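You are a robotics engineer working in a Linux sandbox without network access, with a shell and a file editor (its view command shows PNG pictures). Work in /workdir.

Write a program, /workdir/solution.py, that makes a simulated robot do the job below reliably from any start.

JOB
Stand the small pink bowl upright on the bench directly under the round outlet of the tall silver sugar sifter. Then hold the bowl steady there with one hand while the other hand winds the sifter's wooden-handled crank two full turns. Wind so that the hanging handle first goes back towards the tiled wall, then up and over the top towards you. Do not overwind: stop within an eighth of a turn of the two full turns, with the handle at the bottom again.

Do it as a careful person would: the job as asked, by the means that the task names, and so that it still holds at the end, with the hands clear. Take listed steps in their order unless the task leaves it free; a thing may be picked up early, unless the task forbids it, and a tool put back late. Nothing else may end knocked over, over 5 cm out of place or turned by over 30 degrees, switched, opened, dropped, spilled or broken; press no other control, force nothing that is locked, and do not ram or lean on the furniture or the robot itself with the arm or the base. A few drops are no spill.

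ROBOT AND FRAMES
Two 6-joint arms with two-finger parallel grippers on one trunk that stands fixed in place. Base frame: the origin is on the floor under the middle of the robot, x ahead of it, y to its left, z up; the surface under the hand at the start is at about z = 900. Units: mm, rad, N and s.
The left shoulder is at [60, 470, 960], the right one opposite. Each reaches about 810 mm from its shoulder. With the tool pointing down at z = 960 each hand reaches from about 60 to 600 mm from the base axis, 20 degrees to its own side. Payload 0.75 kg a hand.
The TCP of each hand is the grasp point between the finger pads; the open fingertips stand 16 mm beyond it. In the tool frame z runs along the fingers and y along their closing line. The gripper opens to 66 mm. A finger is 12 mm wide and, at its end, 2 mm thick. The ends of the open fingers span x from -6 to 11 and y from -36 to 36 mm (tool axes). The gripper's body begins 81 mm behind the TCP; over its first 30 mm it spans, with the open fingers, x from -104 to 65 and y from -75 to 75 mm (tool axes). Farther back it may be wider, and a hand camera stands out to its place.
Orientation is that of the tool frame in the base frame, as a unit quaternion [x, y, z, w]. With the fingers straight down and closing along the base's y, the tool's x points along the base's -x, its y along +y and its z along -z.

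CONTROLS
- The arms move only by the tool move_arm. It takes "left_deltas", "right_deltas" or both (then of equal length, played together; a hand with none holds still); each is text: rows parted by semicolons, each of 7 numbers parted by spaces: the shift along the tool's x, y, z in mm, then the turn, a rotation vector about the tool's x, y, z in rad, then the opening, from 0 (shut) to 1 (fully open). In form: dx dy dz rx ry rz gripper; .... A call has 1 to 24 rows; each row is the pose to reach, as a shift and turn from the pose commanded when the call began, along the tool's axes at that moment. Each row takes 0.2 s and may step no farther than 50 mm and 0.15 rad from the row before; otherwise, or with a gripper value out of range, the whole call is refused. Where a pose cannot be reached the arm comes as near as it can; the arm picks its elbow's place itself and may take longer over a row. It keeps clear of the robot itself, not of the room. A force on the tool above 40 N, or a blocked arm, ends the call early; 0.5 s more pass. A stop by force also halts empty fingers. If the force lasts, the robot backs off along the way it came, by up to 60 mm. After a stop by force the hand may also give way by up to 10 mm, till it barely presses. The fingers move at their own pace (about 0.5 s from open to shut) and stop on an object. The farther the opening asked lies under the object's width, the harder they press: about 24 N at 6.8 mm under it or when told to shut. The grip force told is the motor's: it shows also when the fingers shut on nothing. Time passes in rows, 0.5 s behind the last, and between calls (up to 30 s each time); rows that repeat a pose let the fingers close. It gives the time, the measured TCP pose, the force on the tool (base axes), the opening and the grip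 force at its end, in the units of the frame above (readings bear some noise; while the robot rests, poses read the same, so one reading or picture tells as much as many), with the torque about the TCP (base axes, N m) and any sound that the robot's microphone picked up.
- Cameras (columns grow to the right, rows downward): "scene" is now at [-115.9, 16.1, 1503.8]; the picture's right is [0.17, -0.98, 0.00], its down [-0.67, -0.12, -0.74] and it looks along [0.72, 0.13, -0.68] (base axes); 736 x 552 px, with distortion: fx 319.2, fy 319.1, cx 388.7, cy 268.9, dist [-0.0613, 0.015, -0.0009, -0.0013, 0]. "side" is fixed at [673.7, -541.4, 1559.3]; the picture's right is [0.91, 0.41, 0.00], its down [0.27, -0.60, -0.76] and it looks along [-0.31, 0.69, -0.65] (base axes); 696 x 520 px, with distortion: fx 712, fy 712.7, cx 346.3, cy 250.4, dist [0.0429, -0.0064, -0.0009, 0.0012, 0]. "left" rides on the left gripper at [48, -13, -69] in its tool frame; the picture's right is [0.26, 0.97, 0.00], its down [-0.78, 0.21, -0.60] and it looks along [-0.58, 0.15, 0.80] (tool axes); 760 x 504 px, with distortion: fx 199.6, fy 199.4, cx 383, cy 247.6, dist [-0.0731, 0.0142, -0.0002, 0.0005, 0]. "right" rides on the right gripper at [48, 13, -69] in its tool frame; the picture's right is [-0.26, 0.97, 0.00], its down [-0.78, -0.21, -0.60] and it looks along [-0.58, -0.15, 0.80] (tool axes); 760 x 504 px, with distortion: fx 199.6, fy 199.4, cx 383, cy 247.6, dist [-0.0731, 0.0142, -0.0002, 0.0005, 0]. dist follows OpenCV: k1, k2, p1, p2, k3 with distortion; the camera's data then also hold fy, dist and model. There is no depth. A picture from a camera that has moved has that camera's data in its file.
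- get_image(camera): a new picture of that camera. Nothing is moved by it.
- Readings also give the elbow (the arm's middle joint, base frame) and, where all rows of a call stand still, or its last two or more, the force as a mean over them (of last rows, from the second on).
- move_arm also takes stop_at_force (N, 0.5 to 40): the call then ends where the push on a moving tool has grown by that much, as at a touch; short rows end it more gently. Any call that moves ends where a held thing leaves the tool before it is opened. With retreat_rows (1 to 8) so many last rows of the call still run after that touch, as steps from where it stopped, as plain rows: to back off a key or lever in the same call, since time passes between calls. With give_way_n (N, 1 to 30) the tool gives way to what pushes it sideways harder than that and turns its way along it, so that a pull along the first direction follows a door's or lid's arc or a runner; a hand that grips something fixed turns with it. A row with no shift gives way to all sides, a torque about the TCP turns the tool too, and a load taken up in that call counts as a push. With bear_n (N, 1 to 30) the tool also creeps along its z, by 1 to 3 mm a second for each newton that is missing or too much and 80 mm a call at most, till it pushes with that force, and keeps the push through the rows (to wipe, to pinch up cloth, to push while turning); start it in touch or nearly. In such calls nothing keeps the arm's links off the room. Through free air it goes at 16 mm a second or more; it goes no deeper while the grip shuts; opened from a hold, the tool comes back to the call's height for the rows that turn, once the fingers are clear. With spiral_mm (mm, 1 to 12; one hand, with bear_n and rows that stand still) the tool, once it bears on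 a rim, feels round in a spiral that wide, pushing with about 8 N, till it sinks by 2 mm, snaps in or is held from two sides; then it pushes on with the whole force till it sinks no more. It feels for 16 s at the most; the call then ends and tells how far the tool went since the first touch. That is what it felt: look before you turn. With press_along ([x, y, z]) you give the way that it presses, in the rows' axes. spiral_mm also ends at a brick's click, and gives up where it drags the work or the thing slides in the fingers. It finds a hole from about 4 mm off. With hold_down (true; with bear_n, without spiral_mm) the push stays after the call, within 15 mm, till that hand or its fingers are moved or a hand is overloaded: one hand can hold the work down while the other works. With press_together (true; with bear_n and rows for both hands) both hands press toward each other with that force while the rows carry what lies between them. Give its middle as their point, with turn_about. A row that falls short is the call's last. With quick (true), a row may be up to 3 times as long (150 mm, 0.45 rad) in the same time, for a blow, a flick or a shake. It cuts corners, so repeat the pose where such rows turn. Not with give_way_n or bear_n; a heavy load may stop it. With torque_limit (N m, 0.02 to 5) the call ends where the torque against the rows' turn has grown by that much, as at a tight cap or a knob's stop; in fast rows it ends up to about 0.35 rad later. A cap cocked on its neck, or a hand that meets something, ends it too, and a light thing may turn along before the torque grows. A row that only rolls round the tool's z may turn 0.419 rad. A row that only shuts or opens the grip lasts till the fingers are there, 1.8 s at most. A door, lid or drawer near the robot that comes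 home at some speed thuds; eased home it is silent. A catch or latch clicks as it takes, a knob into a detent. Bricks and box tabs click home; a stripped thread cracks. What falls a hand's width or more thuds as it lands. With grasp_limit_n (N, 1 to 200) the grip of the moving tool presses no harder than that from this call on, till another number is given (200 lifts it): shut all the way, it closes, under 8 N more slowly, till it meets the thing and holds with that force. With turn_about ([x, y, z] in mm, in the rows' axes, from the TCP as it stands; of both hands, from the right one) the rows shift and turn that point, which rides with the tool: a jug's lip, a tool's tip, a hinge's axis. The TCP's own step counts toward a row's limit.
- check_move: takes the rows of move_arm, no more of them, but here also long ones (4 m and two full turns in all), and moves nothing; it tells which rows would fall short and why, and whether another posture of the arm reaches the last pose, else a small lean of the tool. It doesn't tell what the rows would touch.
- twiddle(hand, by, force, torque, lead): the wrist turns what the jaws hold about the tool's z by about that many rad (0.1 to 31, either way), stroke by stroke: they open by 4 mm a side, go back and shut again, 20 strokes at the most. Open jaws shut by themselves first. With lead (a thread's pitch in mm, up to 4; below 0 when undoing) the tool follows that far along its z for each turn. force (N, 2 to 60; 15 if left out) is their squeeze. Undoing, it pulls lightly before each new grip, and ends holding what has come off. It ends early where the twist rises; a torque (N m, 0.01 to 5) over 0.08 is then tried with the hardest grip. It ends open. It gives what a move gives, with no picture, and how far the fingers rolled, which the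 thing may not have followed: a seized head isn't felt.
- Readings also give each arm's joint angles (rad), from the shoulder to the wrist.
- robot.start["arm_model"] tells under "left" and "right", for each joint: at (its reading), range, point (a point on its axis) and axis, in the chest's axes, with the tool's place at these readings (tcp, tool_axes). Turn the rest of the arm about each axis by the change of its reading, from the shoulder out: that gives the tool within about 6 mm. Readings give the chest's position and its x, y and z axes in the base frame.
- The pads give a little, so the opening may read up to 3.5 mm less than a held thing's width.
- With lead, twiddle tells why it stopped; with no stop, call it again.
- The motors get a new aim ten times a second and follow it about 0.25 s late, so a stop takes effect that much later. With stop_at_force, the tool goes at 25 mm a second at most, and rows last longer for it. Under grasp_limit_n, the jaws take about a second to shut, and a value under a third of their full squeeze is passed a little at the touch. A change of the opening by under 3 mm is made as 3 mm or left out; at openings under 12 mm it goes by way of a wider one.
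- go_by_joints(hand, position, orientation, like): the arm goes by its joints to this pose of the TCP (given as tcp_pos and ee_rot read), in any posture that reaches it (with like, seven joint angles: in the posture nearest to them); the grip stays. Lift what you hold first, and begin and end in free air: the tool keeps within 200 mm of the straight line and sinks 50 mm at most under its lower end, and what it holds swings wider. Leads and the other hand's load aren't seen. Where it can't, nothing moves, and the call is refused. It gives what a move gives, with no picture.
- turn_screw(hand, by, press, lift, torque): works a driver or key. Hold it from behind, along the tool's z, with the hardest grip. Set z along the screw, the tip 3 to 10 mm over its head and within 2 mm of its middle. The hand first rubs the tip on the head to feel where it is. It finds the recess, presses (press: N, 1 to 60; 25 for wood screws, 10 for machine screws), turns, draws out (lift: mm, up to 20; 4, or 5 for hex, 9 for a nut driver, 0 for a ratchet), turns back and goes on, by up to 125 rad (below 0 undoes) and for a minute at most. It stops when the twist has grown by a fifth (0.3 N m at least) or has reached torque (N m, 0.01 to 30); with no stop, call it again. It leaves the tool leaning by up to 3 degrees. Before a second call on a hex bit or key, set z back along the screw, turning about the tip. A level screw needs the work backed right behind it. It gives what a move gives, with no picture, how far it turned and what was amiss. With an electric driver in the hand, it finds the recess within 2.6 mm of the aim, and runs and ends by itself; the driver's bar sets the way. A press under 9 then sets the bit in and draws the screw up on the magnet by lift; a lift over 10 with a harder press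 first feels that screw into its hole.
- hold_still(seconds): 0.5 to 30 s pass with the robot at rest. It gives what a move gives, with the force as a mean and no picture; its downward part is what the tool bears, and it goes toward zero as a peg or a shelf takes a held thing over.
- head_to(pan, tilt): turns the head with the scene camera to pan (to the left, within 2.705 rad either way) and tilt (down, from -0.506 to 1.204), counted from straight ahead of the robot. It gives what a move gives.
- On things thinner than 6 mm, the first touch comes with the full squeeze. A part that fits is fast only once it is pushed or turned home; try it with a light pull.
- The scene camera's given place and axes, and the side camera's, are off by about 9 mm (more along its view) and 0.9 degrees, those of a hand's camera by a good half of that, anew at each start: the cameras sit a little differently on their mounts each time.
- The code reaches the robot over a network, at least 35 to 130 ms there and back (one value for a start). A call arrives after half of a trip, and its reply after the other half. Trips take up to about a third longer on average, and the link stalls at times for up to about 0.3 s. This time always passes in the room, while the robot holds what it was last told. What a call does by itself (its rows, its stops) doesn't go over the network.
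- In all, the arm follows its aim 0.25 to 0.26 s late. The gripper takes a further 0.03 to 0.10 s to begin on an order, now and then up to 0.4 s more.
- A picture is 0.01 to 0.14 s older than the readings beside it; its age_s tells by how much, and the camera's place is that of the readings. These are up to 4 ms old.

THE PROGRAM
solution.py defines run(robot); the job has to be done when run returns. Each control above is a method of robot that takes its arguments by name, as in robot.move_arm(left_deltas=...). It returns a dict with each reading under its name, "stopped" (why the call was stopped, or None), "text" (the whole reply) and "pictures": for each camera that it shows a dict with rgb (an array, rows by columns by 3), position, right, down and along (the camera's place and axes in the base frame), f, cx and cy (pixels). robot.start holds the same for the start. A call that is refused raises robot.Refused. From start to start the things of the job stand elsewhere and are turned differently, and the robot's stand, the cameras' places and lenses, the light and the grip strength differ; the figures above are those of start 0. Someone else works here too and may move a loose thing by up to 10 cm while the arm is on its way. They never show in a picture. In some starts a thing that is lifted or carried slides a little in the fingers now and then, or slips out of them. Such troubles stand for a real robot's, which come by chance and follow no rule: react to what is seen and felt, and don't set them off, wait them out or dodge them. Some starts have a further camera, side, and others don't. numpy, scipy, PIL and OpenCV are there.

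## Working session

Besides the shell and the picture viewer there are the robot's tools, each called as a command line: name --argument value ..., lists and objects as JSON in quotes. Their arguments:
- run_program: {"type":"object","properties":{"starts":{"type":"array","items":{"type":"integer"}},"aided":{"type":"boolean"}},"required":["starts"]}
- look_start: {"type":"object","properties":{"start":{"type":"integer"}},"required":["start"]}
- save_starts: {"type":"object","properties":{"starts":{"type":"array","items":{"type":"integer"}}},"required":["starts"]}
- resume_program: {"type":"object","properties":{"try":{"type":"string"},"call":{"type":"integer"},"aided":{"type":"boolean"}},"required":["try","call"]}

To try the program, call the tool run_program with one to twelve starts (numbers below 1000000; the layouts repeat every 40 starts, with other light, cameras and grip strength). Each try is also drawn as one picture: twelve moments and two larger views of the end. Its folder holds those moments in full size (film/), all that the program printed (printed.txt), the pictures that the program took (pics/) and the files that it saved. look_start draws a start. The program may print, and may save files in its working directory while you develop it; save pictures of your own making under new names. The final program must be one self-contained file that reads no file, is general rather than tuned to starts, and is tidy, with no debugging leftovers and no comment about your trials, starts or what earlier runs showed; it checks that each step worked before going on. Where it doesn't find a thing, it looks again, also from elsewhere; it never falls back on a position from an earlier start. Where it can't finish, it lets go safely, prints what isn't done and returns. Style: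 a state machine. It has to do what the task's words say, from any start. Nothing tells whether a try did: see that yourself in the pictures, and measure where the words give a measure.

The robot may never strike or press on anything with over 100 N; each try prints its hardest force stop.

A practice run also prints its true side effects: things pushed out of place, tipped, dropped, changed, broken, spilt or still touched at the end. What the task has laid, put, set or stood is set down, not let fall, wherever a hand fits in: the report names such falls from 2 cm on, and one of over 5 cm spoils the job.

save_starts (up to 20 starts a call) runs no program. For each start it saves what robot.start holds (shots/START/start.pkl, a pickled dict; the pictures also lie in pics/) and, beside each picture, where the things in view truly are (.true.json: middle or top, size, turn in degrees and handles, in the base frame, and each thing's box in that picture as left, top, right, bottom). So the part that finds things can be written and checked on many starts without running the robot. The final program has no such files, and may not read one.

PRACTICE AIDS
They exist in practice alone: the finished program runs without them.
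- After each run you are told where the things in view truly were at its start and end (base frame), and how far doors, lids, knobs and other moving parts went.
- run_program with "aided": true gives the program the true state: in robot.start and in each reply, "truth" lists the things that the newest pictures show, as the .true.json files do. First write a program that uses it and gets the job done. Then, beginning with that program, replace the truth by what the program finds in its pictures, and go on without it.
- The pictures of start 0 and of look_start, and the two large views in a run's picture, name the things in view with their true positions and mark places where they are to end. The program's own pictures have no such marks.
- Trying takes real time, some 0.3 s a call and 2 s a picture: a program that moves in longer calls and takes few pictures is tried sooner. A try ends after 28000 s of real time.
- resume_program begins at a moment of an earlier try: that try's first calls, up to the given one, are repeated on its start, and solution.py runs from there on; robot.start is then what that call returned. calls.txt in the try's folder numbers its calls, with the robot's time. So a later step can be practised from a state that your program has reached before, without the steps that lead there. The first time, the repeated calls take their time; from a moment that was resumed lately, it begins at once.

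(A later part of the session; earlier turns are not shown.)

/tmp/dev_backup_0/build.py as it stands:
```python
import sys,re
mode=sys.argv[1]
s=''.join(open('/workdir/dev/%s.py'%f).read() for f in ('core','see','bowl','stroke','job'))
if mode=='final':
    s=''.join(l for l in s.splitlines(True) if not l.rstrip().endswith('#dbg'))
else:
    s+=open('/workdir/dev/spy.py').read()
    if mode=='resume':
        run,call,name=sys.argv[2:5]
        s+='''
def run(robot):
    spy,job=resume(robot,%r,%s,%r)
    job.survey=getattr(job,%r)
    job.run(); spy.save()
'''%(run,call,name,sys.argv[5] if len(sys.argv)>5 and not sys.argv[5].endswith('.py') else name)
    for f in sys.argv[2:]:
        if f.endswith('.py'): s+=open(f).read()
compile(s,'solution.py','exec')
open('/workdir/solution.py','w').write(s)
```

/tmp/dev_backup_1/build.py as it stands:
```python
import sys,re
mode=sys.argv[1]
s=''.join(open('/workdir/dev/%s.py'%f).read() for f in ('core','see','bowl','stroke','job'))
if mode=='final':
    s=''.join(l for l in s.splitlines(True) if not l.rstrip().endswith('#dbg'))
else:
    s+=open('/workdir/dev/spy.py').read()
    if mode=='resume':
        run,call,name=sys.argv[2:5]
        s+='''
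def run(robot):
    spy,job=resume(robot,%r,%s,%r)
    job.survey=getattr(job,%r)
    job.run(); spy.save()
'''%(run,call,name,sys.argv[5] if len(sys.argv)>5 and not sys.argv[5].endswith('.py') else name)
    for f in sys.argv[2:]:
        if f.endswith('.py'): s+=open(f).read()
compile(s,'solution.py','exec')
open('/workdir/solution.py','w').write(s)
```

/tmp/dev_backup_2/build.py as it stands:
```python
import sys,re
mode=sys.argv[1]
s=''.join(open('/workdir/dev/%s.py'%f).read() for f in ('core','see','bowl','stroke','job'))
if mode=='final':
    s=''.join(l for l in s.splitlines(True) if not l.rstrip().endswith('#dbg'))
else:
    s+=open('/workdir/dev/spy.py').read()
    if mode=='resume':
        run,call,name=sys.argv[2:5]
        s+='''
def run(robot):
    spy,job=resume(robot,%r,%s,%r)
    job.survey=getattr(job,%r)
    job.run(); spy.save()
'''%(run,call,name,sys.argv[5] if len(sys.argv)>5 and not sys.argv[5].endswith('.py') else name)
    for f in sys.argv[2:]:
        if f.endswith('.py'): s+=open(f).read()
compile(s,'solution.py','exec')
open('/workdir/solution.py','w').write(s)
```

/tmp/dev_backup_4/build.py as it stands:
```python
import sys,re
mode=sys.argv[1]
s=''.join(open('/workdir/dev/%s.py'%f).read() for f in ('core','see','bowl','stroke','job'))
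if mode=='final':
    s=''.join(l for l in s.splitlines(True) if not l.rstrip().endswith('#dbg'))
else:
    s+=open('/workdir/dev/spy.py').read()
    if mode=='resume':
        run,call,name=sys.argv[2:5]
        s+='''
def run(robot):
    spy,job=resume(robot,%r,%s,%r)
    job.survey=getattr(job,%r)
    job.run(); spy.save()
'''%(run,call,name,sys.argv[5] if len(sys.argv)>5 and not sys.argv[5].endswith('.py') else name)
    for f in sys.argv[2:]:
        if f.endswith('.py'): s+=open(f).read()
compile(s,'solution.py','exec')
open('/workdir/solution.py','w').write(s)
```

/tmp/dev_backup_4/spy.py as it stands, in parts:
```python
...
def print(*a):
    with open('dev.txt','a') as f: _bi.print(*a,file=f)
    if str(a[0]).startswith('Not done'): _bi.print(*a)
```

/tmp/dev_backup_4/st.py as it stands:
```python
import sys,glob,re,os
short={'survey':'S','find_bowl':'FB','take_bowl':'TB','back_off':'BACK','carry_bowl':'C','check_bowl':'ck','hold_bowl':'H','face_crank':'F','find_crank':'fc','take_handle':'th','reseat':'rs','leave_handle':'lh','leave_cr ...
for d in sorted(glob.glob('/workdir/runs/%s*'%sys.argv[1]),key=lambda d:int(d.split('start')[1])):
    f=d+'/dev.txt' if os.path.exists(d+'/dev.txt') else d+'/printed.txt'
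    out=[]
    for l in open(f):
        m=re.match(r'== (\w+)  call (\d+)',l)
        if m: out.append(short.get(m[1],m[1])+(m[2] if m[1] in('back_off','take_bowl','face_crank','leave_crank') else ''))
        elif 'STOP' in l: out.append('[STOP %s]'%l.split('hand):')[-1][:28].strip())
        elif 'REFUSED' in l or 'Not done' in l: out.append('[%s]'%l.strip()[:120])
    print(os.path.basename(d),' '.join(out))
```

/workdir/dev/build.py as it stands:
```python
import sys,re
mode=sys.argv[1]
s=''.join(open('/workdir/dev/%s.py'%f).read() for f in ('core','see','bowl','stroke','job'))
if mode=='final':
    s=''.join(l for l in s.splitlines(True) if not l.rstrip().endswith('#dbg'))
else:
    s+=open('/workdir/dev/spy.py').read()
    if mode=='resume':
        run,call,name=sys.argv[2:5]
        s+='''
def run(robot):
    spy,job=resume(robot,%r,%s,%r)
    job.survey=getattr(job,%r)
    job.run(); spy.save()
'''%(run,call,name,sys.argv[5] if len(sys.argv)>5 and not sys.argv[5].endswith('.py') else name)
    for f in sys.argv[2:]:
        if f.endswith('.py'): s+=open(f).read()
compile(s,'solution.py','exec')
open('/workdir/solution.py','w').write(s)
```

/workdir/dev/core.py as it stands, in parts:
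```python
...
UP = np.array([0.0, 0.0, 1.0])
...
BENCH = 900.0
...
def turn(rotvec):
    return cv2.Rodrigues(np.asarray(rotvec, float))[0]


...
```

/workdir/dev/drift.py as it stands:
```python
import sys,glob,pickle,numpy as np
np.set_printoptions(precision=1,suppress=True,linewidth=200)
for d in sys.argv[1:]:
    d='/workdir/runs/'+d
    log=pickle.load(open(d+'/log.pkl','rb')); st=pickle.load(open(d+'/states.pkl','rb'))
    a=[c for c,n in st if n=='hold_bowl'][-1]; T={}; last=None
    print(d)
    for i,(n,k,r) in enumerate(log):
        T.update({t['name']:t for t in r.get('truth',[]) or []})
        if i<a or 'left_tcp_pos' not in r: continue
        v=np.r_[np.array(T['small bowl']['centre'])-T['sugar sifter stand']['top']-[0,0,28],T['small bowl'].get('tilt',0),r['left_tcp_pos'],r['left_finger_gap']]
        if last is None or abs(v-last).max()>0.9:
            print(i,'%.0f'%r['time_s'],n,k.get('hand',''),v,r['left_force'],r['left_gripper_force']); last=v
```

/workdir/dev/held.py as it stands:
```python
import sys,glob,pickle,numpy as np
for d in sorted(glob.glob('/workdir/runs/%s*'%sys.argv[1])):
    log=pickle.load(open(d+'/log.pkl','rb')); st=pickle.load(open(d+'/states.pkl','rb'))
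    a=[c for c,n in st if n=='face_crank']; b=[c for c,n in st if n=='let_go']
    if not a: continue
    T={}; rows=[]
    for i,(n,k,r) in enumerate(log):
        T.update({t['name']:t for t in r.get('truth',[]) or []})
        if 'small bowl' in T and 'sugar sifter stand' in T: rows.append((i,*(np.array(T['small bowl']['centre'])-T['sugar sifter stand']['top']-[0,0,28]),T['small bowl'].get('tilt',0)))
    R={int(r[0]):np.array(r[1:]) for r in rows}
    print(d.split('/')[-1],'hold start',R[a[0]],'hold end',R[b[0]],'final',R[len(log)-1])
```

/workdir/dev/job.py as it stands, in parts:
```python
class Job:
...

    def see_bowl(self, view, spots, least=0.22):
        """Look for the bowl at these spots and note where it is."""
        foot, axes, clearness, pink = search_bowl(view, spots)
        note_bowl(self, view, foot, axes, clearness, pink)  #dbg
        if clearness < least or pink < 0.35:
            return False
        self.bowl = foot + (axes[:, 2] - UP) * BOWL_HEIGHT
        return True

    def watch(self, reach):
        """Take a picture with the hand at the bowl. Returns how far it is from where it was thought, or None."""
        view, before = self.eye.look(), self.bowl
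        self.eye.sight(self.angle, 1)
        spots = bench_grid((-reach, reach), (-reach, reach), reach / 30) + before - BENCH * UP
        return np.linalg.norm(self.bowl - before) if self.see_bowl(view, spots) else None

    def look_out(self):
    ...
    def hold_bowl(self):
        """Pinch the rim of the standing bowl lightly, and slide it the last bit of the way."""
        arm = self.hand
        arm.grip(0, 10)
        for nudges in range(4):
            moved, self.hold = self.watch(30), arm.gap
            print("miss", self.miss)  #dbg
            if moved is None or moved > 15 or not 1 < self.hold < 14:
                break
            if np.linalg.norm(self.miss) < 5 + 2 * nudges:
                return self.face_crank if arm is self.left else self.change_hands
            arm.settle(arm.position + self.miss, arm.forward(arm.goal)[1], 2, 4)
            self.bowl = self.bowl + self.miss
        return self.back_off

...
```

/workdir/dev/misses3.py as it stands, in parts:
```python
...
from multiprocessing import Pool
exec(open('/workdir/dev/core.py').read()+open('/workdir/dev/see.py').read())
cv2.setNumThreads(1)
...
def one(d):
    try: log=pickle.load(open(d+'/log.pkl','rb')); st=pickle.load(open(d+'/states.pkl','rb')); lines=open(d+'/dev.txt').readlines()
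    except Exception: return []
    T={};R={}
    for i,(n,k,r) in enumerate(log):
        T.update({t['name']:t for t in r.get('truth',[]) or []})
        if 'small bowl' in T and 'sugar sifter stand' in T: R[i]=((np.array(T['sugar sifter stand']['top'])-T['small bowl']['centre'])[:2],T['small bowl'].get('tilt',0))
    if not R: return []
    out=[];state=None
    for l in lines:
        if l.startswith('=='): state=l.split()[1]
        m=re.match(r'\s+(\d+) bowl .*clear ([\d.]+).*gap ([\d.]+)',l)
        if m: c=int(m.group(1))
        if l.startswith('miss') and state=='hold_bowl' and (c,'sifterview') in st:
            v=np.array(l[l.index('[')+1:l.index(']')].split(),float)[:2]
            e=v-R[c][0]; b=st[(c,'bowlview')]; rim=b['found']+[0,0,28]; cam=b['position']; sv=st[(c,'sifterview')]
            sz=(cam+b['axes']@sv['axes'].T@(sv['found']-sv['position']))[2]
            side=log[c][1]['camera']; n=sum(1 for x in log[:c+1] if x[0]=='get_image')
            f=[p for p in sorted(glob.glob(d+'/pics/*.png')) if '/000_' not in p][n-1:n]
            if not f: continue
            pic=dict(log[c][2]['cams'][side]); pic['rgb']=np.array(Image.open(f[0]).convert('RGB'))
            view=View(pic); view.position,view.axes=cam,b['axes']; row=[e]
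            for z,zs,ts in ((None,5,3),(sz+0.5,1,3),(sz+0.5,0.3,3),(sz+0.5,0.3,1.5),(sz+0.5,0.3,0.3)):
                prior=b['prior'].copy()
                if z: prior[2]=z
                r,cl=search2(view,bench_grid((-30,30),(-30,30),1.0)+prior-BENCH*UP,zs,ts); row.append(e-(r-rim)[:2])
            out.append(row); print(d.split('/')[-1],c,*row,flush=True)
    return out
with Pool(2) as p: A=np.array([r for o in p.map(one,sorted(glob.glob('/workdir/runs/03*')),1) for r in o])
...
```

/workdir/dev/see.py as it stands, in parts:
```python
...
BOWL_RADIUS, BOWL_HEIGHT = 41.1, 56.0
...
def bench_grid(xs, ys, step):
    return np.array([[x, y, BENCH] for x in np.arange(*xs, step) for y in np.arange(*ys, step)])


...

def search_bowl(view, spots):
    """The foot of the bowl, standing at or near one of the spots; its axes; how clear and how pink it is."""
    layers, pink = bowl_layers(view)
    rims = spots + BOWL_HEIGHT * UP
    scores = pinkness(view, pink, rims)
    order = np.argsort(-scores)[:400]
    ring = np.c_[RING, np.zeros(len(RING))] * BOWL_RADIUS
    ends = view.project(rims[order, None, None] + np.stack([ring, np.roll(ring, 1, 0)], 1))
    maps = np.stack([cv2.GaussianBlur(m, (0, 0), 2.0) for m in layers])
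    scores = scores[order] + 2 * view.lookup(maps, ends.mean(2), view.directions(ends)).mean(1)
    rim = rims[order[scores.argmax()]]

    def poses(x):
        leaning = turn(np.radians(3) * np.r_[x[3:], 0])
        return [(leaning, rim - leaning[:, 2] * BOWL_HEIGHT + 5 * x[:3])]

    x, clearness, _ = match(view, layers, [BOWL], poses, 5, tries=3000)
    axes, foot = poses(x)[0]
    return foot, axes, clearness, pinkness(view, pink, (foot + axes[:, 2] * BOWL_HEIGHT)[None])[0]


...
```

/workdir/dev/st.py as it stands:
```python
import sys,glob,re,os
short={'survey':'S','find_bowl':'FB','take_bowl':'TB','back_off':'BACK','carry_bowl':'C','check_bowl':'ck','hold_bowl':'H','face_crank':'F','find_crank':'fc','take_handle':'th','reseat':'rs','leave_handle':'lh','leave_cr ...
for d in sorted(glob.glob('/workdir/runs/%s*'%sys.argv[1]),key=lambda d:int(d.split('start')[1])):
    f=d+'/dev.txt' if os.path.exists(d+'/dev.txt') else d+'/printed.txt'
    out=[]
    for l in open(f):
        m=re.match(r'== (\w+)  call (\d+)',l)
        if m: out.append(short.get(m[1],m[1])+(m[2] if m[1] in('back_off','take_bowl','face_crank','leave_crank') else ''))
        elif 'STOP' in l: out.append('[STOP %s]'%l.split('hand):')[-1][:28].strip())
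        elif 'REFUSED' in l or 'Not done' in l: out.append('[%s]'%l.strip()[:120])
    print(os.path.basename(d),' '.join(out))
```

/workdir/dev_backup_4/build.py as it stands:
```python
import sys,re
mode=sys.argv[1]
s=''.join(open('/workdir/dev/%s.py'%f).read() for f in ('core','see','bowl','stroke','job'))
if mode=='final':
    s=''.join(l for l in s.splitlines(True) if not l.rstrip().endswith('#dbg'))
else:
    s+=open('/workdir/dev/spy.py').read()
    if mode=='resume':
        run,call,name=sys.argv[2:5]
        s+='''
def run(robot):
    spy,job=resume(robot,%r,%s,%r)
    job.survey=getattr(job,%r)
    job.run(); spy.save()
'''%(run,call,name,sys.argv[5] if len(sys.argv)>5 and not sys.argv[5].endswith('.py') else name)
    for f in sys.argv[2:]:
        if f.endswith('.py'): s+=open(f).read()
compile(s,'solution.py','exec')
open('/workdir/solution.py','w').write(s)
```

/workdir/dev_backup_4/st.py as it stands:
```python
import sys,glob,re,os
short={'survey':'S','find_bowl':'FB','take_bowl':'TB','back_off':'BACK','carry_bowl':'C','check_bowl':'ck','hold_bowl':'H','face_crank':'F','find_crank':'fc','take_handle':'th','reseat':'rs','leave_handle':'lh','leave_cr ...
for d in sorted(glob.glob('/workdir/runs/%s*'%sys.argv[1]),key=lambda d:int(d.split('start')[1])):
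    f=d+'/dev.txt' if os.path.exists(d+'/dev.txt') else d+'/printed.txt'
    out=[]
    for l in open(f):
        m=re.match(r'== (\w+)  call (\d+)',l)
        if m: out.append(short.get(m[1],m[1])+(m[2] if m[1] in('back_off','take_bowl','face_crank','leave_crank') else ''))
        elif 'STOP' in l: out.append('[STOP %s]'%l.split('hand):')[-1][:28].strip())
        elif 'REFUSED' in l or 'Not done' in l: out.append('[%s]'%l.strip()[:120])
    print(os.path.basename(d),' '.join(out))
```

```bash
cd /workdir && cp -r dev dev_backup_5 && python - <<'E'
s=open('dev/see.py').read()
s=s.replace('''def search_bowl(view, spots):
    """The foot of the bowl, standing at or near one of the spots; its axes; how clear and how pink it is."""
''','''def search_bowl(view, spots, play):
    """The foot of the bowl at or near one of the spots; its axes; how clear and how pink it is.

    The less `play` it is given, the more strictly it stands upright at the height of the spots.
    """
''')
s=s.replace('''        leaning = turn(np.radians(3) * np.r_[x[3:], 0])
        return [(leaning, rim - leaning[:, 2] * BOWL_HEIGHT + 5 * x[:3])]
''','''        leaning = turn(np.radians(3 * play) * np.r_[x[3:], 0])
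        return [(leaning, rim - leaning[:, 2] * BOWL_HEIGHT + 5 * x[:3] * [1, 1, play])]
''')
open('dev/see.py','w').write(s)
s=open('dev/job.py').read()
s=s.replace('''    def see_bowl(self, view, spots, least=0.22):''','''    def see_bowl(self, view, spots, least=0.22, play=1.0):''')
s=s.replace('''search_bowl(view, spots)
''','''search_bowl(view, spots, play)
''')
s=s.replace('''    def watch(self, reach):
        """Take a picture with the hand at the bowl. Returns how far it is from where it was thought, or None."""
''','''    def watch(self, reach, standing=False):
        """Take a picture with the hand at the bowl. Returns how far it is from where it was thought, or None.

        Shut fingers hide half of the rim; to know that the bowl is `standing` on the bench makes up for that.
        """
''')
s=s.replace('''        return np.linalg.norm(self.bowl - before) if self.see_bowl(view, spots) else None
''','''        if standing:
            spots[:, 2] = self.eye.seen[2] + 0.5
        found = self.see_bowl(view, spots, play=0.1 if standing else 1.0)
        return np.linalg.norm(self.bowl - before) if found else None
''')
s=s.replace("moved, self.hold = self.watch(30), arm.gap","moved, self.hold = self.watch(30, standing=True), arm.gap")
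open('dev/job.py','w').write(s)
s=open('dev/misses3.py').read()
a=s.index("            for z,zs,ts in"); b=s.index("    return out")
s=s[:a]+'''            prior=b['prior'].copy(); prior[2]=sz+0.5
            foot,ax,cl,pk=search_bowl(view,bench_grid((-30,30),(-30,30),1.0)+prior-BENCH*UP,0.1); r=foot+ax[:,2]*56; row+=[e-(r-rim)[:2],np.array([cl,pk])*100]
            out.append(row); print(d.split('/')[-1],c,*row,'tilt',R[c][1],flush=True)
'''+s[b:]+"print(A[:,2].min(0))\n"
open('dev/misses4.py','w').write(s)
E
diff dev_backup_5/job.py dev/job.py; timeout 570 python dev/misses4.py | tail -62 | awk 'NR%3==0 || NR>56'
```

```text
50c50
<     def see_bowl(self, view, spots, least=0.22):
---
>     def see_bowl(self, view, spots, least=0.22, play=1.0):
52c52
<         foot, axes, clearness, pink = search_bowl(view, spots)
---
>         foot, axes, clearness, pink = search_bowl(view, spots, play)
59,60c59,63
<     def watch(self, reach):
<         """Take a picture with the hand at the bowl. Returns how far it is from where it was thought, or None."""
---
>     def watch(self, reach, standing=False):
>         """Take a picture with the hand at the bowl. Returns how far it is from where it was thought, or None.
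> 
>         Shut fingers hide half of the rim; to know that the bowl is `standing` on the bench makes up for that.
>         """
64c67,70
<         return np.linalg.norm(self.bowl - before) if self.see_bowl(view, spots) else None
---
>         if standing:
>             spots[:, 2] = self.eye.seen[2] + 0.5
>         found = self.see_bowl(view, spots, play=0.1 if standing else 1.0)
>         return np.linalg.norm(self.bowl - before) if found else None
212c218
<             moved, self.hold = self.watch(30), arm.gap
---
>             moved, self.hold = self.watch(30, standing=True), arm.gap
033_start31 223 [-9.  6.] [-1.  2.] [41. 77.] tilt 2
033_start60 66 [-2. -0.] [-0.  1.] [42. 75.] tilt 0
034_start151 74 [ 1. -0.] [-0. -0.] [43. 78.] tilt 1
034_start71 64 [-2.  2.] [-2.  3.] [47. 81.] tilt 3
035_start191 66 [0. 2.] [-1.  1.] [53. 81.] tilt 1
035_start231 69 [1. 1.] [0. 1.] [56. 80.] tilt 2
036_start44 74 [-2.  1.] [-1.  0.] [39. 77.] tilt 0
036_start45 58 [-0.  0.] [-1.  1.] [37. 75.] tilt 3
036_start53 72 [-1. -2.] [ 0. -3.] [34. 73.] tilt 0
036_start54 64 [-2.  3.] [-1. -0.] [31. 73.] tilt 0
036_start66 69 [-2.  0.] [-1.  0.] [41. 76.] tilt 0
036_start74 63 [-4.  6.] [-0.  2.] [36. 79.] tilt 3
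038_start84 67 [-2.  0.] [-1. -2.] [33. 78.] tilt 0
039_start1003 46 [-7.  7.] [-1.  3.] [36. 76.] tilt 4
039_start1013 62 [-1.  0.] [-1.  0.] [32. 78.] tilt 0
039_start1026 67 [-0. -0.] [-0. -1.] [39. 80.] tilt 0
039_start1033 45 [-6.  5.] [-1.  2.] [34. 73.] tilt 3
039_start1060 43 [-0. -2.] [-0. -3.] [38. 74.] tilt 1
0 [-2.2  1.2] [2.3 2.2] [ 6.9  7.7  7.9 10.1 10.1 10.3]
1 [-0.6  0.3] [0.6 1.3] [2.7 2.8 3.2 3.3 3.6 3.8]
2 [39.4 78. ] [7.2 2.5] [95.5 96.6 96.8 97.  98.  98.3]
[29. 73.]
```

```bash
cd /workdir && python dev/build.py dev
```

```text
(no output)
```

run_program --starts '[1003,1031,1004,1034,1005,1016,1073,1071]' --aided true

```text
start 1003: the program ran to its end; ended at 681 s after 472 calls; force stops 3, the hardest at 40 N; side effects: none; picture: runs/040_start1003/film.png
truly, at the start (base frame, mm): small bowl middle [605.0, 58.0, 928.0], turned 4.0 degrees; sugar sifter stand top [690.0, 70.0, 900.0], turned 180.0 degrees; sugar sifter crank middle [690.0, -15.0, 1033.0], turned to 0.0 degrees (shut 0.0, open 360.0); egg wash bowl middle [490.0, -150.0, 920.0], turned 180.0 degrees; plum pastry middle [469.0, 260.0, 915.0]; chilled pie in its tin middle [612.0, -150.0, 915.0], turned 180.0 degrees
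truly, at the end (base frame, mm): small bowl middle [690.0, 77.0, 928.0], turned 51.0 degrees; sugar sifter stand top [690.0, 70.0, 900.0], turned 180.0 degrees; sugar sifter crank middle [691.0, -15.0, 1033.0], turned to 720.7 degrees (shut 0.0, open 360.0); dough ball middle [810.0, -330.0, 919.0]; glazing brush middle [785.0, -160.0, 906.0], turned -90.0 degrees; plum pastry middle [469.0, 260.0, 915.0]; chilled pie in its tin middle [612.0, -150.0, 915.0], turned 180.0 degrees; dough ball middle [810.0, -450.0, 920.0]; baking tray middle [840.0, -450.0, 908.0], turned -90.0 degrees; poppy seed mill crank middle [690.0, 395.0, 1033.0], turned to 0.0 degrees (shut 0.0, open 360.0); rolling pin middle [630.0, -450.0, 928.0], turned -90.0 degrees; egg wash bowl middle [490.0, -150.0, 920.0], turned 180.0 degrees; dough ball middle [810.0, -570.0, 919.0]; small steel bowl middle [690.0, 480.0, 930.0], turned 180.0 degrees
truly, parts that move: sugar sifter crank turns from 0 (shut) to 360 (open) degrees: 0 at the start, -4 to 720.7 on the way, 720.7 at the end; poppy seed mill crank turns from 0 (shut) to 360 (open) degrees: 0 at the start, 0 to 0 on the way, 0 at the end; nozzle drawer slides from 0 (shut) to 370 (open) mm: 0 at the start, 0 to 0 on the way, 0 at the end

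start 1031: the program ran to its end; ended at 320 s after 254 calls; force stops 0; side effects: none; picture: runs/040_start1031/film.png
truly, at the start (base frame, mm): small bowl middle [551.0, -87.0, 928.0], turned -33.0 degrees; sugar sifter stand top [640.0, -130.0, 900.0], turned -180.0 degrees; sugar sifter crank middle [640.0, -215.0, 1033.0], turned to 0.0 degrees (shut 0.0, open 360.0); bread roll middle [410.0, 700.0, 917.0]; poppy seed tin lid middle [440.0, 420.0, 1010.0], turned -90.0 degrees; jam filler lever middle [608.0, 547.0, 1108.0], turned to -0.0 degrees (shut 0.0, open 45.0); egg wash bowl middle [440.0, -350.0, 920.0], turned 180.0 degrees; poppy seed tin middle [440.0, 420.0, 950.0], turned -90.0 degrees; chilled pie in its tin middle [562.0, -350.0, 915.0], turned 180.0 degrees; plum pastry middle [419.0, 60.0, 915.0]
truly, at the end (base frame, mm): small bowl middle [637.0, -126.0, 928.0], turned -27.0 degrees; sugar sifter stand top [640.0, -130.0, 900.0], turned -180.0 degrees; sugar sifter crank middle [650.0, -215.0, 1034.0], turned to 728.7 degrees (shut 0.0, open 360.0); glazing brush middle [735.0, -360.0, 906.0], turned -90.0 degrees; dough ball middle [760.0, -530.0, 919.0]; chilled pie in its tin middle [562.0, -350.0, 915.0], turned 180.0 degrees; egg wash bowl middle [440.0, -350.0, 920.0], turned 180.0 degrees; rolling pin middle [580.0, -650.0, 928.0], turned -90.0 degrees; dough ball middle [760.0, -650.0, 920.0]; baking tray middle [790.0, -650.0, 908.0], turned -90.0 degrees; plum pastry middle [419.0, 60.0, 915.0]; dough ball middle [760.0, -770.0, 919.0]; poppy seed mill crank middle [640.0, 195.0, 1033.0], turned to 0.0 degrees (shut 0.0, open 360.0); nozzle drawer middle [431.0, -550.0, 697.0], slid to 0.0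 (shut 0.0, open 370.0)
truly, parts that move: sugar sifter crank turns from 0 (shut) to 360 (open) degrees: 0 at the start, 0 to 728.7 on the way, 728.7 at the end; jam filler lever turns from 0 (shut) to 45 (open) degrees: -0 at the start, -0 to -0 on the way, -0 at the end; poppy seed mill crank turns from 0 (shut) to 360 (open) degrees: 0 at the start, 0 to 0 on the way, 0 at the end; nozzle drawer slides from 0 (shut) to 370 (open) mm: 0 at the start, 0 to 0 on the way, 0 at the end

start 1004: the program ran to its end; ended at 251 s after 185 calls; force stops 0; side effects: none; picture: runs/040_start1004/film.png
truly, at the start (base frame, mm): small bowl middle [412.0, 85.0, 928.0], turned -26.0 degrees; sugar sifter stand top [590.0, 120.0, 900.0], turned -180.0 degrees; sugar sifter crank middle [590.0, 35.0, 1033.0], turned to 0.0 degrees (shut 0.0, open 360.0); egg wash bowl middle [390.0, -100.0, 920.0], turned 180.0 degrees; plum pastry middle [369.0, 310.0, 915.0]; chilled pie in its tin middle [512.0, -100.0, 915.0], turned 180.0 degrees; poppy seed mill crank middle [590.0, 445.0, 1033.0], turned to 0.0 degrees (shut 0.0, open 360.0)
truly, at the end (base frame, mm): small bowl middle [594.0, 119.0, 928.0], turned -11.0 degrees; sugar sifter stand top [590.0, 120.0, 900.0], turned -180.0 degrees; sugar sifter crank middle [592.0, 35.0, 1033.0], turned to 721.9 degrees (shut 0.0, open 360.0); glazing brush middle [685.0, -110.0, 906.0], turned -90.0 degrees; dough ball middle [710.0, -280.0, 919.0]; chilled pie in its tin middle [512.0, -100.0, 915.0], turned 180.0 degrees; plum pastry middle [369.0, 310.0, 915.0]; dough ball middle [710.0, -400.0, 920.0]; baking tray middle [740.0, -400.0, 908.0], turned -90.0 degrees; poppy seed mill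 crank middle [590.0, 445.0, 1033.0], turned to 0.0 degrees (shut 0.0, open 360.0); rolling pin middle [530.0, -400.0, 928.0], turned -90.0 degrees; egg wash bowl middle [390.0, -100.0, 920.0], turned 180.0 degrees; dough ball middle [710.0, -520.0, 919.0]; small steel bowl middle [590.0, 530.0, 930.0], turned 180.0 degrees; nozzle drawer middle [381.0, -300.0, 697.0], slid to 0.0 (shut 0.0, open 370.0)
truly, parts that move: sugar sifter crank turns from 0 (shut) to 360 (open) degrees: 0 at the start, 0 to 721.9 on the way, 721.9 at the end; poppy seed mill crank turns from 0 (shut) to 360 (open) degrees: 0 at the start, 0 to 0 on the way, 0 at the end; nozzle drawer slides from 0 (shut) to 370 (open) mm: 0 at the start, 0 to 0 on the way, 0 at the end

start 1034: the program ran to its end; ended at 253 s after 204 calls; force stops 0; side effects: none; picture: runs/040_start1034/film.png
truly, at the start (base frame, mm): small bowl middle [411.0, -20.0, 928.0], turned 90.0 degrees; sugar sifter stand top [640.0, 20.0, 900.0], turned 180.0 degrees; sugar sifter crank middle [640.0, -65.0, 1033.0], turned to 0.0 degrees (shut 0.0, open 360.0); egg wash bowl middle [440.0, -200.0, 920.0], turned 180.0 degrees; plum pastry middle [419.0, 210.0, 915.0]; chilled pie in its tin middle [562.0, -200.0, 915.0], turned 180.0 degrees; poppy seed mill crank middle [640.0, 345.0, 1033.0], turned to 0.0 degrees (shut 0.0, open 360.0)
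truly, at the end (base frame, mm): small bowl middle [638.0, 20.0, 928.0], turned 119.0 degrees; sugar sifter stand top [640.0, 20.0, 900.0], turned 180.0 degrees; sugar sifter crank middle [642.0, -65.0, 1033.0], turned to 721.3 degrees (shut 0.0, open 360.0); glazing brush middle [735.0, -210.0, 906.0], turned -90.0 degrees; dough ball middle [760.0, -380.0, 919.0]; chilled pie in its tin middle [562.0, -200.0, 915.0], turned 180.0 degrees; plum pastry middle [419.0, 210.0, 915.0]; dough ball middle [760.0, -500.0, 920.0]; poppy seed mill crank middle [640.0, 345.0, 1033.0], turned to 0.0 degrees (shut 0.0, open 360.0); baking tray middle [790.0, -500.0, 908.0], turned -90.0 degrees; rolling pin middle [580.0, -500.0, 928.0], turned -90.0 degrees; egg wash bowl middle [440.0, -200.0, 920.0], turned 180.0 degrees; dough ball middle [760.0, -620.0, 919.0]; small steel bowl middle [640.0, 430.0, 930.0], turned 180.0 degrees; nozzle drawer middle [431.0, -400.0, 697.0], slid to 0.0 (shut 0.0, open 370.0)
truly, parts that move: sugar sifter crank turns from 0 (shut) to 360 (open) degrees: 0 at the start, 0 to 721.3 on the way, 721.3 at the end; poppy seed mill crank turns from 0 (shut) to 360 (open) degrees: 0 at the start, 0 to 0 on the way, 0 at the end; nozzle drawer slides from 0 (shut) to 370 (open) mm: 0 at the start, 0 to 0 on the way, 0 at the end

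start 1005: the program ran to its end; ended at 242 s after 190 calls; force stops 0; side effects: none; picture: runs/040_start1005/film.png
truly, at the start (base frame, mm): small bowl middle [491.0, 74.0, 928.0], turned -132.0 degrees; sugar sifter stand top [590.0, 20.0, 900.0], turned 180.0 degrees; sugar sifter crank middle [590.0, -65.0, 1033.0], turned to 0.0 degrees (shut 0.0, open 360.0); plum pastry middle [369.0, 210.0, 915.0]; egg wash bowl middle [390.0, -200.0, 920.0], turned 180.0 degrees; chilled pie in its tin middle [512.0, -200.0, 915.0], turned 180.0 degrees; poppy seed mill crank middle [590.0, 345.0, 1033.0], turned to 0.0 degrees (shut 0.0, open 360.0)
truly, at the end (base frame, mm): small bowl middle [595.0, 22.0, 928.0], turned -121.0 degrees; sugar sifter stand top [590.0, 20.0, 900.0], turned 180.0 degrees; sugar sifter crank middle [591.0, -65.0, 1033.0], turned to 720.6 degrees (shut 0.0, open 360.0); glazing brush middle [685.0, -210.0, 906.0], turned -90.0 degrees; dough ball middle [710.0, -380.0, 919.0]; chilled pie in its tin middle [512.0, -200.0, 915.0], turned 180.0 degrees; plum pastry middle [369.0, 210.0, 915.0]; poppy seed mill crank middle [590.0, 345.0, 1033.0], turned to 0.0 degrees (shut 0.0, open 360.0); dough ball middle [710.0, -500.0, 920.0]; baking tray middle [740.0, -500.0, 908.0], turned -90.0 degrees; rolling pin middle [530.0, -500.0, 928.0], turned -90.0 degrees; egg wash bowl middle [390.0, -200.0, 920.0], turned 180.0 degrees; small steel bowl middle [590.0, 430.0, 930.0], turned 180.0 degrees; dough ball middle [710.0, -620.0, 919.0]; nozzle drawer middle [381.0, -400.0, 697.0], slid to 0.0 (shut 0.0, open 370.0)
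truly, parts that move: sugar sifter crank turns from 0 (shut) to 360 (open) degrees: 0 at the start, 0 to 720.6 on the way, 720.6 at the end; poppy seed mill crank turns from 0 (shut) to 360 (open) degrees: 0 at the start, 0 to 0 on the way, 0 at the end; nozzle drawer slides from 0 (shut) to 370 (open) mm: 0 at the start, 0 to 0 on the way, 0 at the end

start 1016: the program ran to its end; ended at 297 s after 228 calls; force stops 0; side effects: none; picture: runs/040_start1016/film.png
truly, at the start (base frame, mm): small bowl middle [351.0, 135.0, 928.0], turned 16.0 degrees; sugar sifter stand top [590.0, 120.0, 900.0], turned 180.0 degrees; sugar sifter crank middle [590.0, 35.0, 1033.0], turned to 0.0 degrees (shut 0.0, open 360.0); egg wash bowl middle [390.0, -100.0, 920.0], turned 180.0 degrees; plum pastry middle [369.0, 310.0, 915.0]; chilled pie in its tin middle [512.0, -100.0, 915.0], turned 180.0 degrees; poppy seed mill crank middle [590.0, 445.0, 1033.0], turned to 0.0 degrees (shut 0.0, open 360.0)
truly, at the end (base frame, mm): small bowl middle [595.0, 117.0, 928.0], turned 51.0 degrees; sugar sifter stand top [590.0, 120.0, 900.0], turned 180.0 degrees; sugar sifter crank middle [591.0, 35.0, 1033.0], turned to 721.2 degrees (shut 0.0, open 360.0); glazing brush middle [685.0, -110.0, 906.0], turned -90.0 degrees; dough ball middle [710.0, -280.0, 919.0]; chilled pie in its tin middle [512.0, -100.0, 915.0], turned 180.0 degrees; plum pastry middle [369.0, 310.0, 915.0]; dough ball middle [710.0, -400.0, 920.0]; poppy seed mill crank middle [590.0, 445.0, 1033.0], turned to 0.0 degrees (shut 0.0, open 360.0); baking tray middle [740.0, -400.0, 908.0], turned -90.0 degrees; rolling pin middle [530.0, -400.0, 928.0], turned -90.0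 degrees; egg wash bowl middle [390.0, -100.0, 920.0], turned 180.0 degrees; dough ball middle [710.0, -520.0, 919.0]; small steel bowl middle [590.0, 530.0, 930.0], turned 180.0 degrees
truly, parts that move: sugar sifter crank turns from 0 (shut) to 360 (open) degrees: 0 at the start, 0 to 721.2 on the way, 721.2 at the end; poppy seed mill crank turns from 0 (shut) to 360 (open) degrees: 0 at the start, 0 to 0 on the way, 0 at the end; nozzle drawer slides from 0 (shut) to 370 (open) mm: 0 at the start, 0 to 0 on the way, 0 at the end

start 1073: the program ran to its end; ended at 541 s after 400 calls; force stops 0; side effects: none; picture: runs/040_start1073/film.png
truly, at the start (base frame, mm): small bowl middle [580.0, 74.0, 928.0], turned -139.0 degrees; sugar sifter stand top [690.0, 70.0, 900.0], turned -180.0 degrees; sugar sifter crank middle [690.0, -15.0, 1033.0], turned to 0.0 degrees (shut 0.0, open 360.0); egg wash bowl middle [490.0, -150.0, 920.0], turned 180.0 degrees; plum pastry middle [469.0, 260.0, 915.0]; chilled pie in its tin middle [612.0, -150.0, 915.0], turned 180.0 degrees
truly, at the end (base frame, mm): small bowl middle [682.0, 75.0, 928.0], turned -129.0 degrees; sugar sifter stand top [690.0, 70.0, 900.0], turned -180.0 degrees; sugar sifter crank middle [691.0, -15.0, 1033.0], turned to 720.8 degrees (shut 0.0, open 360.0); dough ball middle [810.0, -330.0, 919.0]; glazing brush middle [785.0, -160.0, 906.0], turned -90.0 degrees; chilled pie in its tin middle [612.0, -150.0, 915.0], turned 180.0 degrees; plum pastry middle [469.0, 260.0, 915.0]; dough ball middle [810.0, -450.0, 920.0]; baking tray middle [840.0, -450.0, 908.0], turned -90.0 degrees; rolling pin middle [630.0, -450.0, 928.0], turned -90.0 degrees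; poppy seed mill crank middle [690.0, 395.0, 1033.0], turned to 0.0 degrees (shut 0.0, open 360.0); egg wash bowl middle [490.0, -150.0, 920.0], turned 180.0 degrees; dough ball middle [810.0, -570.0, 919.0]; small steel bowl middle [690.0, 480.0, 930.0], turned 180.0 degrees; nozzle drawer middle [481.0, -350.0, 697.0], slid to 0.0 (shut 0.0, open 370.0)
truly, parts that move: sugar sifter crank turns from 0 (shut) to 360 (open) degrees: 0 at the start, -4.2 to 720.8 on the way, 720.8 at the end; poppy seed mill crank turns from 0 (shut) to 360 (open) degrees: 0 at the start, 0 to 0 on the way, 0 at the end; nozzle drawer slides from 0 (shut) to 370 (open) mm: 0 at the start, 0 to 0 on the way, 0 at the end

start 1071: the program ran to its end; ended at 323 s after 253 calls; force stops 0; side effects: none; picture: runs/040_start1071/film.png
truly, at the start (base frame, mm): small bowl middle [551.0, -87.0, 928.0], turned -33.0 degrees; sugar sifter stand top [640.0, -130.0, 900.0], turned 180.0 degrees; sugar sifter crank middle [640.0, -215.0, 1033.0], turned to 0.0 degrees (shut 0.0, open 360.0); poppy seed tin lid middle [440.0, 420.0, 1010.0], turned -90.0 degrees; poppy seed tin middle [440.0, 420.0, 950.0], turned -90.0 degrees; jam filler lever middle [608.0, 547.0, 1108.0], turned to -0.0 degrees (shut 0.0, open 45.0); egg wash bowl middle [440.0, -350.0, 920.0], turned 180.0 degrees; bread roll middle [410.0, 700.0, 917.0]; chilled pie in its tin middle [562.0, -350.0, 915.0], turned 180.0 degrees; plum pastry middle [419.0, 60.0, 915.0]
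truly, at the end (base frame, mm): small bowl middle [642.0, -133.0, 928.0], turned -9.0 degrees; sugar sifter stand top [640.0, -130.0, 900.0], turned 180.0 degrees; sugar sifter crank middle [649.0, -215.0, 1034.0], turned to 728.2 degrees (shut 0.0, open 360.0); glazing brush middle [735.0, -360.0, 906.0], turned -90.0 degrees; dough ball middle [760.0, -530.0, 919.0]; chilled pie in its tin middle [562.0, -350.0, 915.0], turned 180.0 degrees; egg wash bowl middle [440.0, -350.0, 920.0], turned 180.0 degrees; rolling pin middle [580.0, -650.0, 928.0], turned -90.0 degrees; dough ball middle [760.0, -650.0, 920.0]; baking tray middle [790.0, -650.0, 908.0], turned -90.0 degrees; plum pastry middle [419.0, 60.0, 915.0]; dough ball middle [760.0, -770.0, 919.0]; nozzle drawer middle [431.0, -550.0, 697.0], slid to 0.0 (shut 0.0, open 370.0); poppy seed mill crank middle [640.0, 195.0, 1033.0], turned to 0.0 degrees (shut 0.0, open 360.0)
truly, parts that move: sugar sifter crank turns from 0 (shut) to 360 (open) degrees: 0 at the start, 0 to 728.2 on the way, 728.2 at the end; jam filler lever turns from 0 (shut) to 45 (open) degrees: -0 at the start, -0 to -0 on the way, -0 at the end; poppy seed mill crank turns from 0 (shut) to 360 (open) degrees: 0 at the start, 0 to 0 on the way, 0 at the end; nozzle drawer slides from 0 (shut) to 370 (open) mm: 0 at the start, 0 to 0 on the way, 0 at the end
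```

```bash
cd /workdir; python dev/misses.py 040; python dev/held.py 040; python dev/st.py 040; python dev/drift.py 040_start1073 040_start1005 | awk 'NR%2==1'
```

```text
040_start1003 C true[-3. -5.] err[-2. -0.] t0 c0.71 g30 | H true[-3. -5.] err[-0.  0.] t0 c0.43 g0 | C true[0. 0.] err[-1. -1.] t0 c0.59 g30 | H true[-3.  3.] err[-1.  0.] t2 c0.43 g5 | C true[-12.   5.] err[-0. -1.] t0 c0.63 g30 | H true[-12.   5.] err[-1.  0.] t0 c0.39 g0 | C true[ 0. -7.] err[-2. -0.] t0 c0.66 g30 | H true[ 0. -7.] err[-2.  5.] t2 c0.41 g4 END [ 0. -7.]
040_start1004 C true[0. 2.] err[0. 1.] t0 c0.59 g30 | H true[-2.  0.] err[1. 2.] t2 c0.35 g8 END [-4.  1.]
040_start1005 C true[-5. -2.] err[-2.  0.] t0 c0.61 g30 | H true[-3. -3.] err[-1.  4.] t3 c0.40 g8 END [-5. -2.]
040_start1016 C true[-2. -3.] err[-1. -1.] t0 c0.57 g30 | H true[-4.  2.] err[-1. -0.] t0 c0.34 g4 END [-5.  3.]
040_start1031 C true[ 4. -3.] err[-1.  1.] t0 c0.64 g66 | H true[ 5. -5.] err[-2.  2.] t3 c0.54 g66 END [ 3. -4.]
040_start1034 C true[-2. -7.] err[-1.  0.] t0 c0.64 g31 | H true[1. 0.] err[ 0. -1.] t1 c0.32 g6 END [2. 0.]
040_start1071 C true[ 0. -3.] err[-0.  2.] t0 c0.65 g66 | H true[0. 2.] err[-2.  2.] t5 c0.49 g66 END [-2.  3.]
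040_start1073 C true[ 1. -3.] err[-1.  1.] t0 c0.62 g31 | H true[ 3. -2.] err[-0.  1.] t1 c0.34 g6 END [ 8. -5.]
free 11 [-1.   0.1] [0.6 0.9] 1.9235384061671343
pinched 11 [-0.8  1.4] [0.8 1.8] 5.869412236331676
040_start1003 hold start [ 3. -3.  1.  2.] hold end [0. 7. 0. 0.] final [0. 7. 0. 0.]
040_start1004 hold start [2. 0. 0. 2.] hold end [3. 0. 1. 2.] final [ 4. -1.  0.  0.]
040_start1005 hold start [3. 3. 1. 3.] hold end [4. 3. 1. 3.] final [5. 2. 0. 0.]
040_start1016 hold start [ 4. -2.  0.  0.] hold end [ 5. -3.  0.  0.] final [ 5. -3.  0.  0.]
040_start1031 hold start [-4.  4.  0.  0.] hold end [-3.  4.  0.  0.] final [-3.  4.  0.  0.]
040_start1034 hold start [-1.  0.  0.  1.] hold end [-2.  0.  0.  0.] final [-2.  0.  0.  0.]
040_start1071 hold start [ 3. -1.  0.  0.] hold end [ 3. -1.  0.  1.] final [ 2. -3.  0.  0.]
040_start1073 hold start [-3.  2.  0.  1.] hold end [-8.  5.  0.  0.] final [-8.  5.  0.  0.]
040_start1003 S FB TB20 TB22 TB24 C ck H BACK46 TB50 C [STOP the force on the tool passe] [STOP the force on the tool passe] ck H F73 fc th lh100 fc th lh119 fc th lh134 fc HUB [STOP the held thing left the too] lh157 fc ck H BACK167 TB171 C [STOP the force on the tool passe] ck H F194 fc HUB HUB HUB lh241 fc [REFUSED go it found no way there; nothing moved] th lh260 fc th rs lh293 fc th rs lh320 fc HUB HUB HUB HUB lh385 fc [REFUSED go it found no way there; nothing moved] th lh404 fc th rs lh439 fc th lh459 fc END
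040_start1004 S FB TB22 TB28 C ck H F48 fc th lh84 fc th lh136 fc th lh174 fc END
040_start1005 S FB TB20 C ck TB38 C ck H F60 fc th lh92 fc th lh143 fc th lh179 fc END
040_start1016 S FB TB22 TB28 C ck TB50 C ck TB70 C ck H F90 fc th lh127 fc th lh179 fc th lh217 fc END
040_start1031 S FB TB22 C ck TB41 C ck H change_hands rest_on_bowl F111 fc th lh145 fc th rs lh202 fc th rs lh244 fc END
040_start1034 S FB TB19 C ck TB41 C ck H F66 fc th lh101 fc th lh156 fc th lh193 fc END
040_start1071 S FB TB24 TB30 C ck TB50 C ck H change_hands rest_on_bowl F114 fc th lh145 fc th rs lh202 fc th rs lh243 fc END
040_start1073 S FB TB20 C ck TB34 BACK44 TB48 C ck H F75 fc th lh102 fc th lh116 fc HUB HUB HUB HUB lh184 fc [REFUSED go it found no way there; nothing moved] th lh209 fc th lh248 fc th lh264 fc HUB HUB HUB HUB lh329 fc th lh352 fc th lh388 fc END
/workdir/runs/040_start1073
81 119 go_by_joints right [ -3.    2.    0.    0.  691.7 110.9 959.    6.1] [-10.8, 8.5, -0.3] 9.6
101 143 go_by_joints right [ -3.    2.    0.    0.  691.7 111.  959.2   6.1] [-10.3, 8.0, -0.8] 9.3
114 160 go_by_joints right [ -3.    2.    0.    0.  691.8 111.  959.1   6.1] [-10.5, 7.2, 0.4] 9.0
118 165 go_by_joints right [ -4.    3.    0.    0.  691.8 111.  959.2   6.1] [-9.0, 7.5, -0.1] 9.2
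124 172 go_by_joints right [ -4.    3.    0.    0.  691.9 111.1 959.2   6.1] [-10.5, 6.2, 0.2] 9.5
131 180 move_arm  [ -4.    3.    0.    0.  691.9 111.3 959.2   6.1] [-8.4, 6.9, 0.4] 9.3
133 182 go_by_joints right [ -4.    3.    0.    0.  692.  111.3 959.2   6.1] [-9.4, 6.2, 0.3] 8.6
136 186 move_arm  [ -4.    3.    0.    0.  691.9 111.2 959.3   6.1] [-9.6, 8.3, 0.5] 9.2
204 274 go_by_joints right [ -4.    3.    0.    0.  691.9 111.1 959.5   5.8] [-8.0, 7.1, -0.5] 9.4
280 378 go_by_joints right [ -5.    2.    0.    0.  692.  111.1 959.9   5.8] [-5.3, 3.6, 0.2] 7.5
289 391 go_by_joints right [ -4.    2.    0.    0.  691.7 110.8 960.2   5.4] [-4.2, 3.1, -0.7] 8.7
293 396 go_by_joints right [ -4.    2.    0.    0.  691.7 110.7 960.3   5.4] [-3.3, 4.1, 0.9] 8.8
296 400 go_by_joints right [ -5.    2.    0.    0.  691.7 110.9 960.1   5.4] [-10.5, 6.0, -0.2] 8.3
309 417 go_by_joints right [ -4.    3.    0.    0.  691.8 111.1 960.3   5.4] [-9.5, 4.6, 0.6] 8.2
368 497 move_arm  [ -9.    5.    0.    0.  691.8 111.  960.7   3.6] [-4.7, 2.3, 0.8] 8.1
395 534 move_arm  [ -8.    5.    0.    0.  692.1 110.9 960.4  30.6] [-5.7, 4.1, -1.6] 0.0
399 541 move_arm  [  -8.     5.     0.     0.   579.7  155.4 1064.7   30.6] [17.4, -10.4, 0.8] 0.1
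59 78 move_arm  [  3.    3.    1.    3.  605.3  63.5 954.6   7.9] [-4.6, 3.9, 2.2] 22.0
186 236 move_arm  [  5.    2.    0.    0.  606.   64.2 955.1  29.8] [-1.9, 1.6, 2.5] 0.1
190 242 move_arm  [   5.     2.     0.     0.   496.6  114.1 1054.2   29.8] [14.0, -10.8, 0.0] 0.1
```

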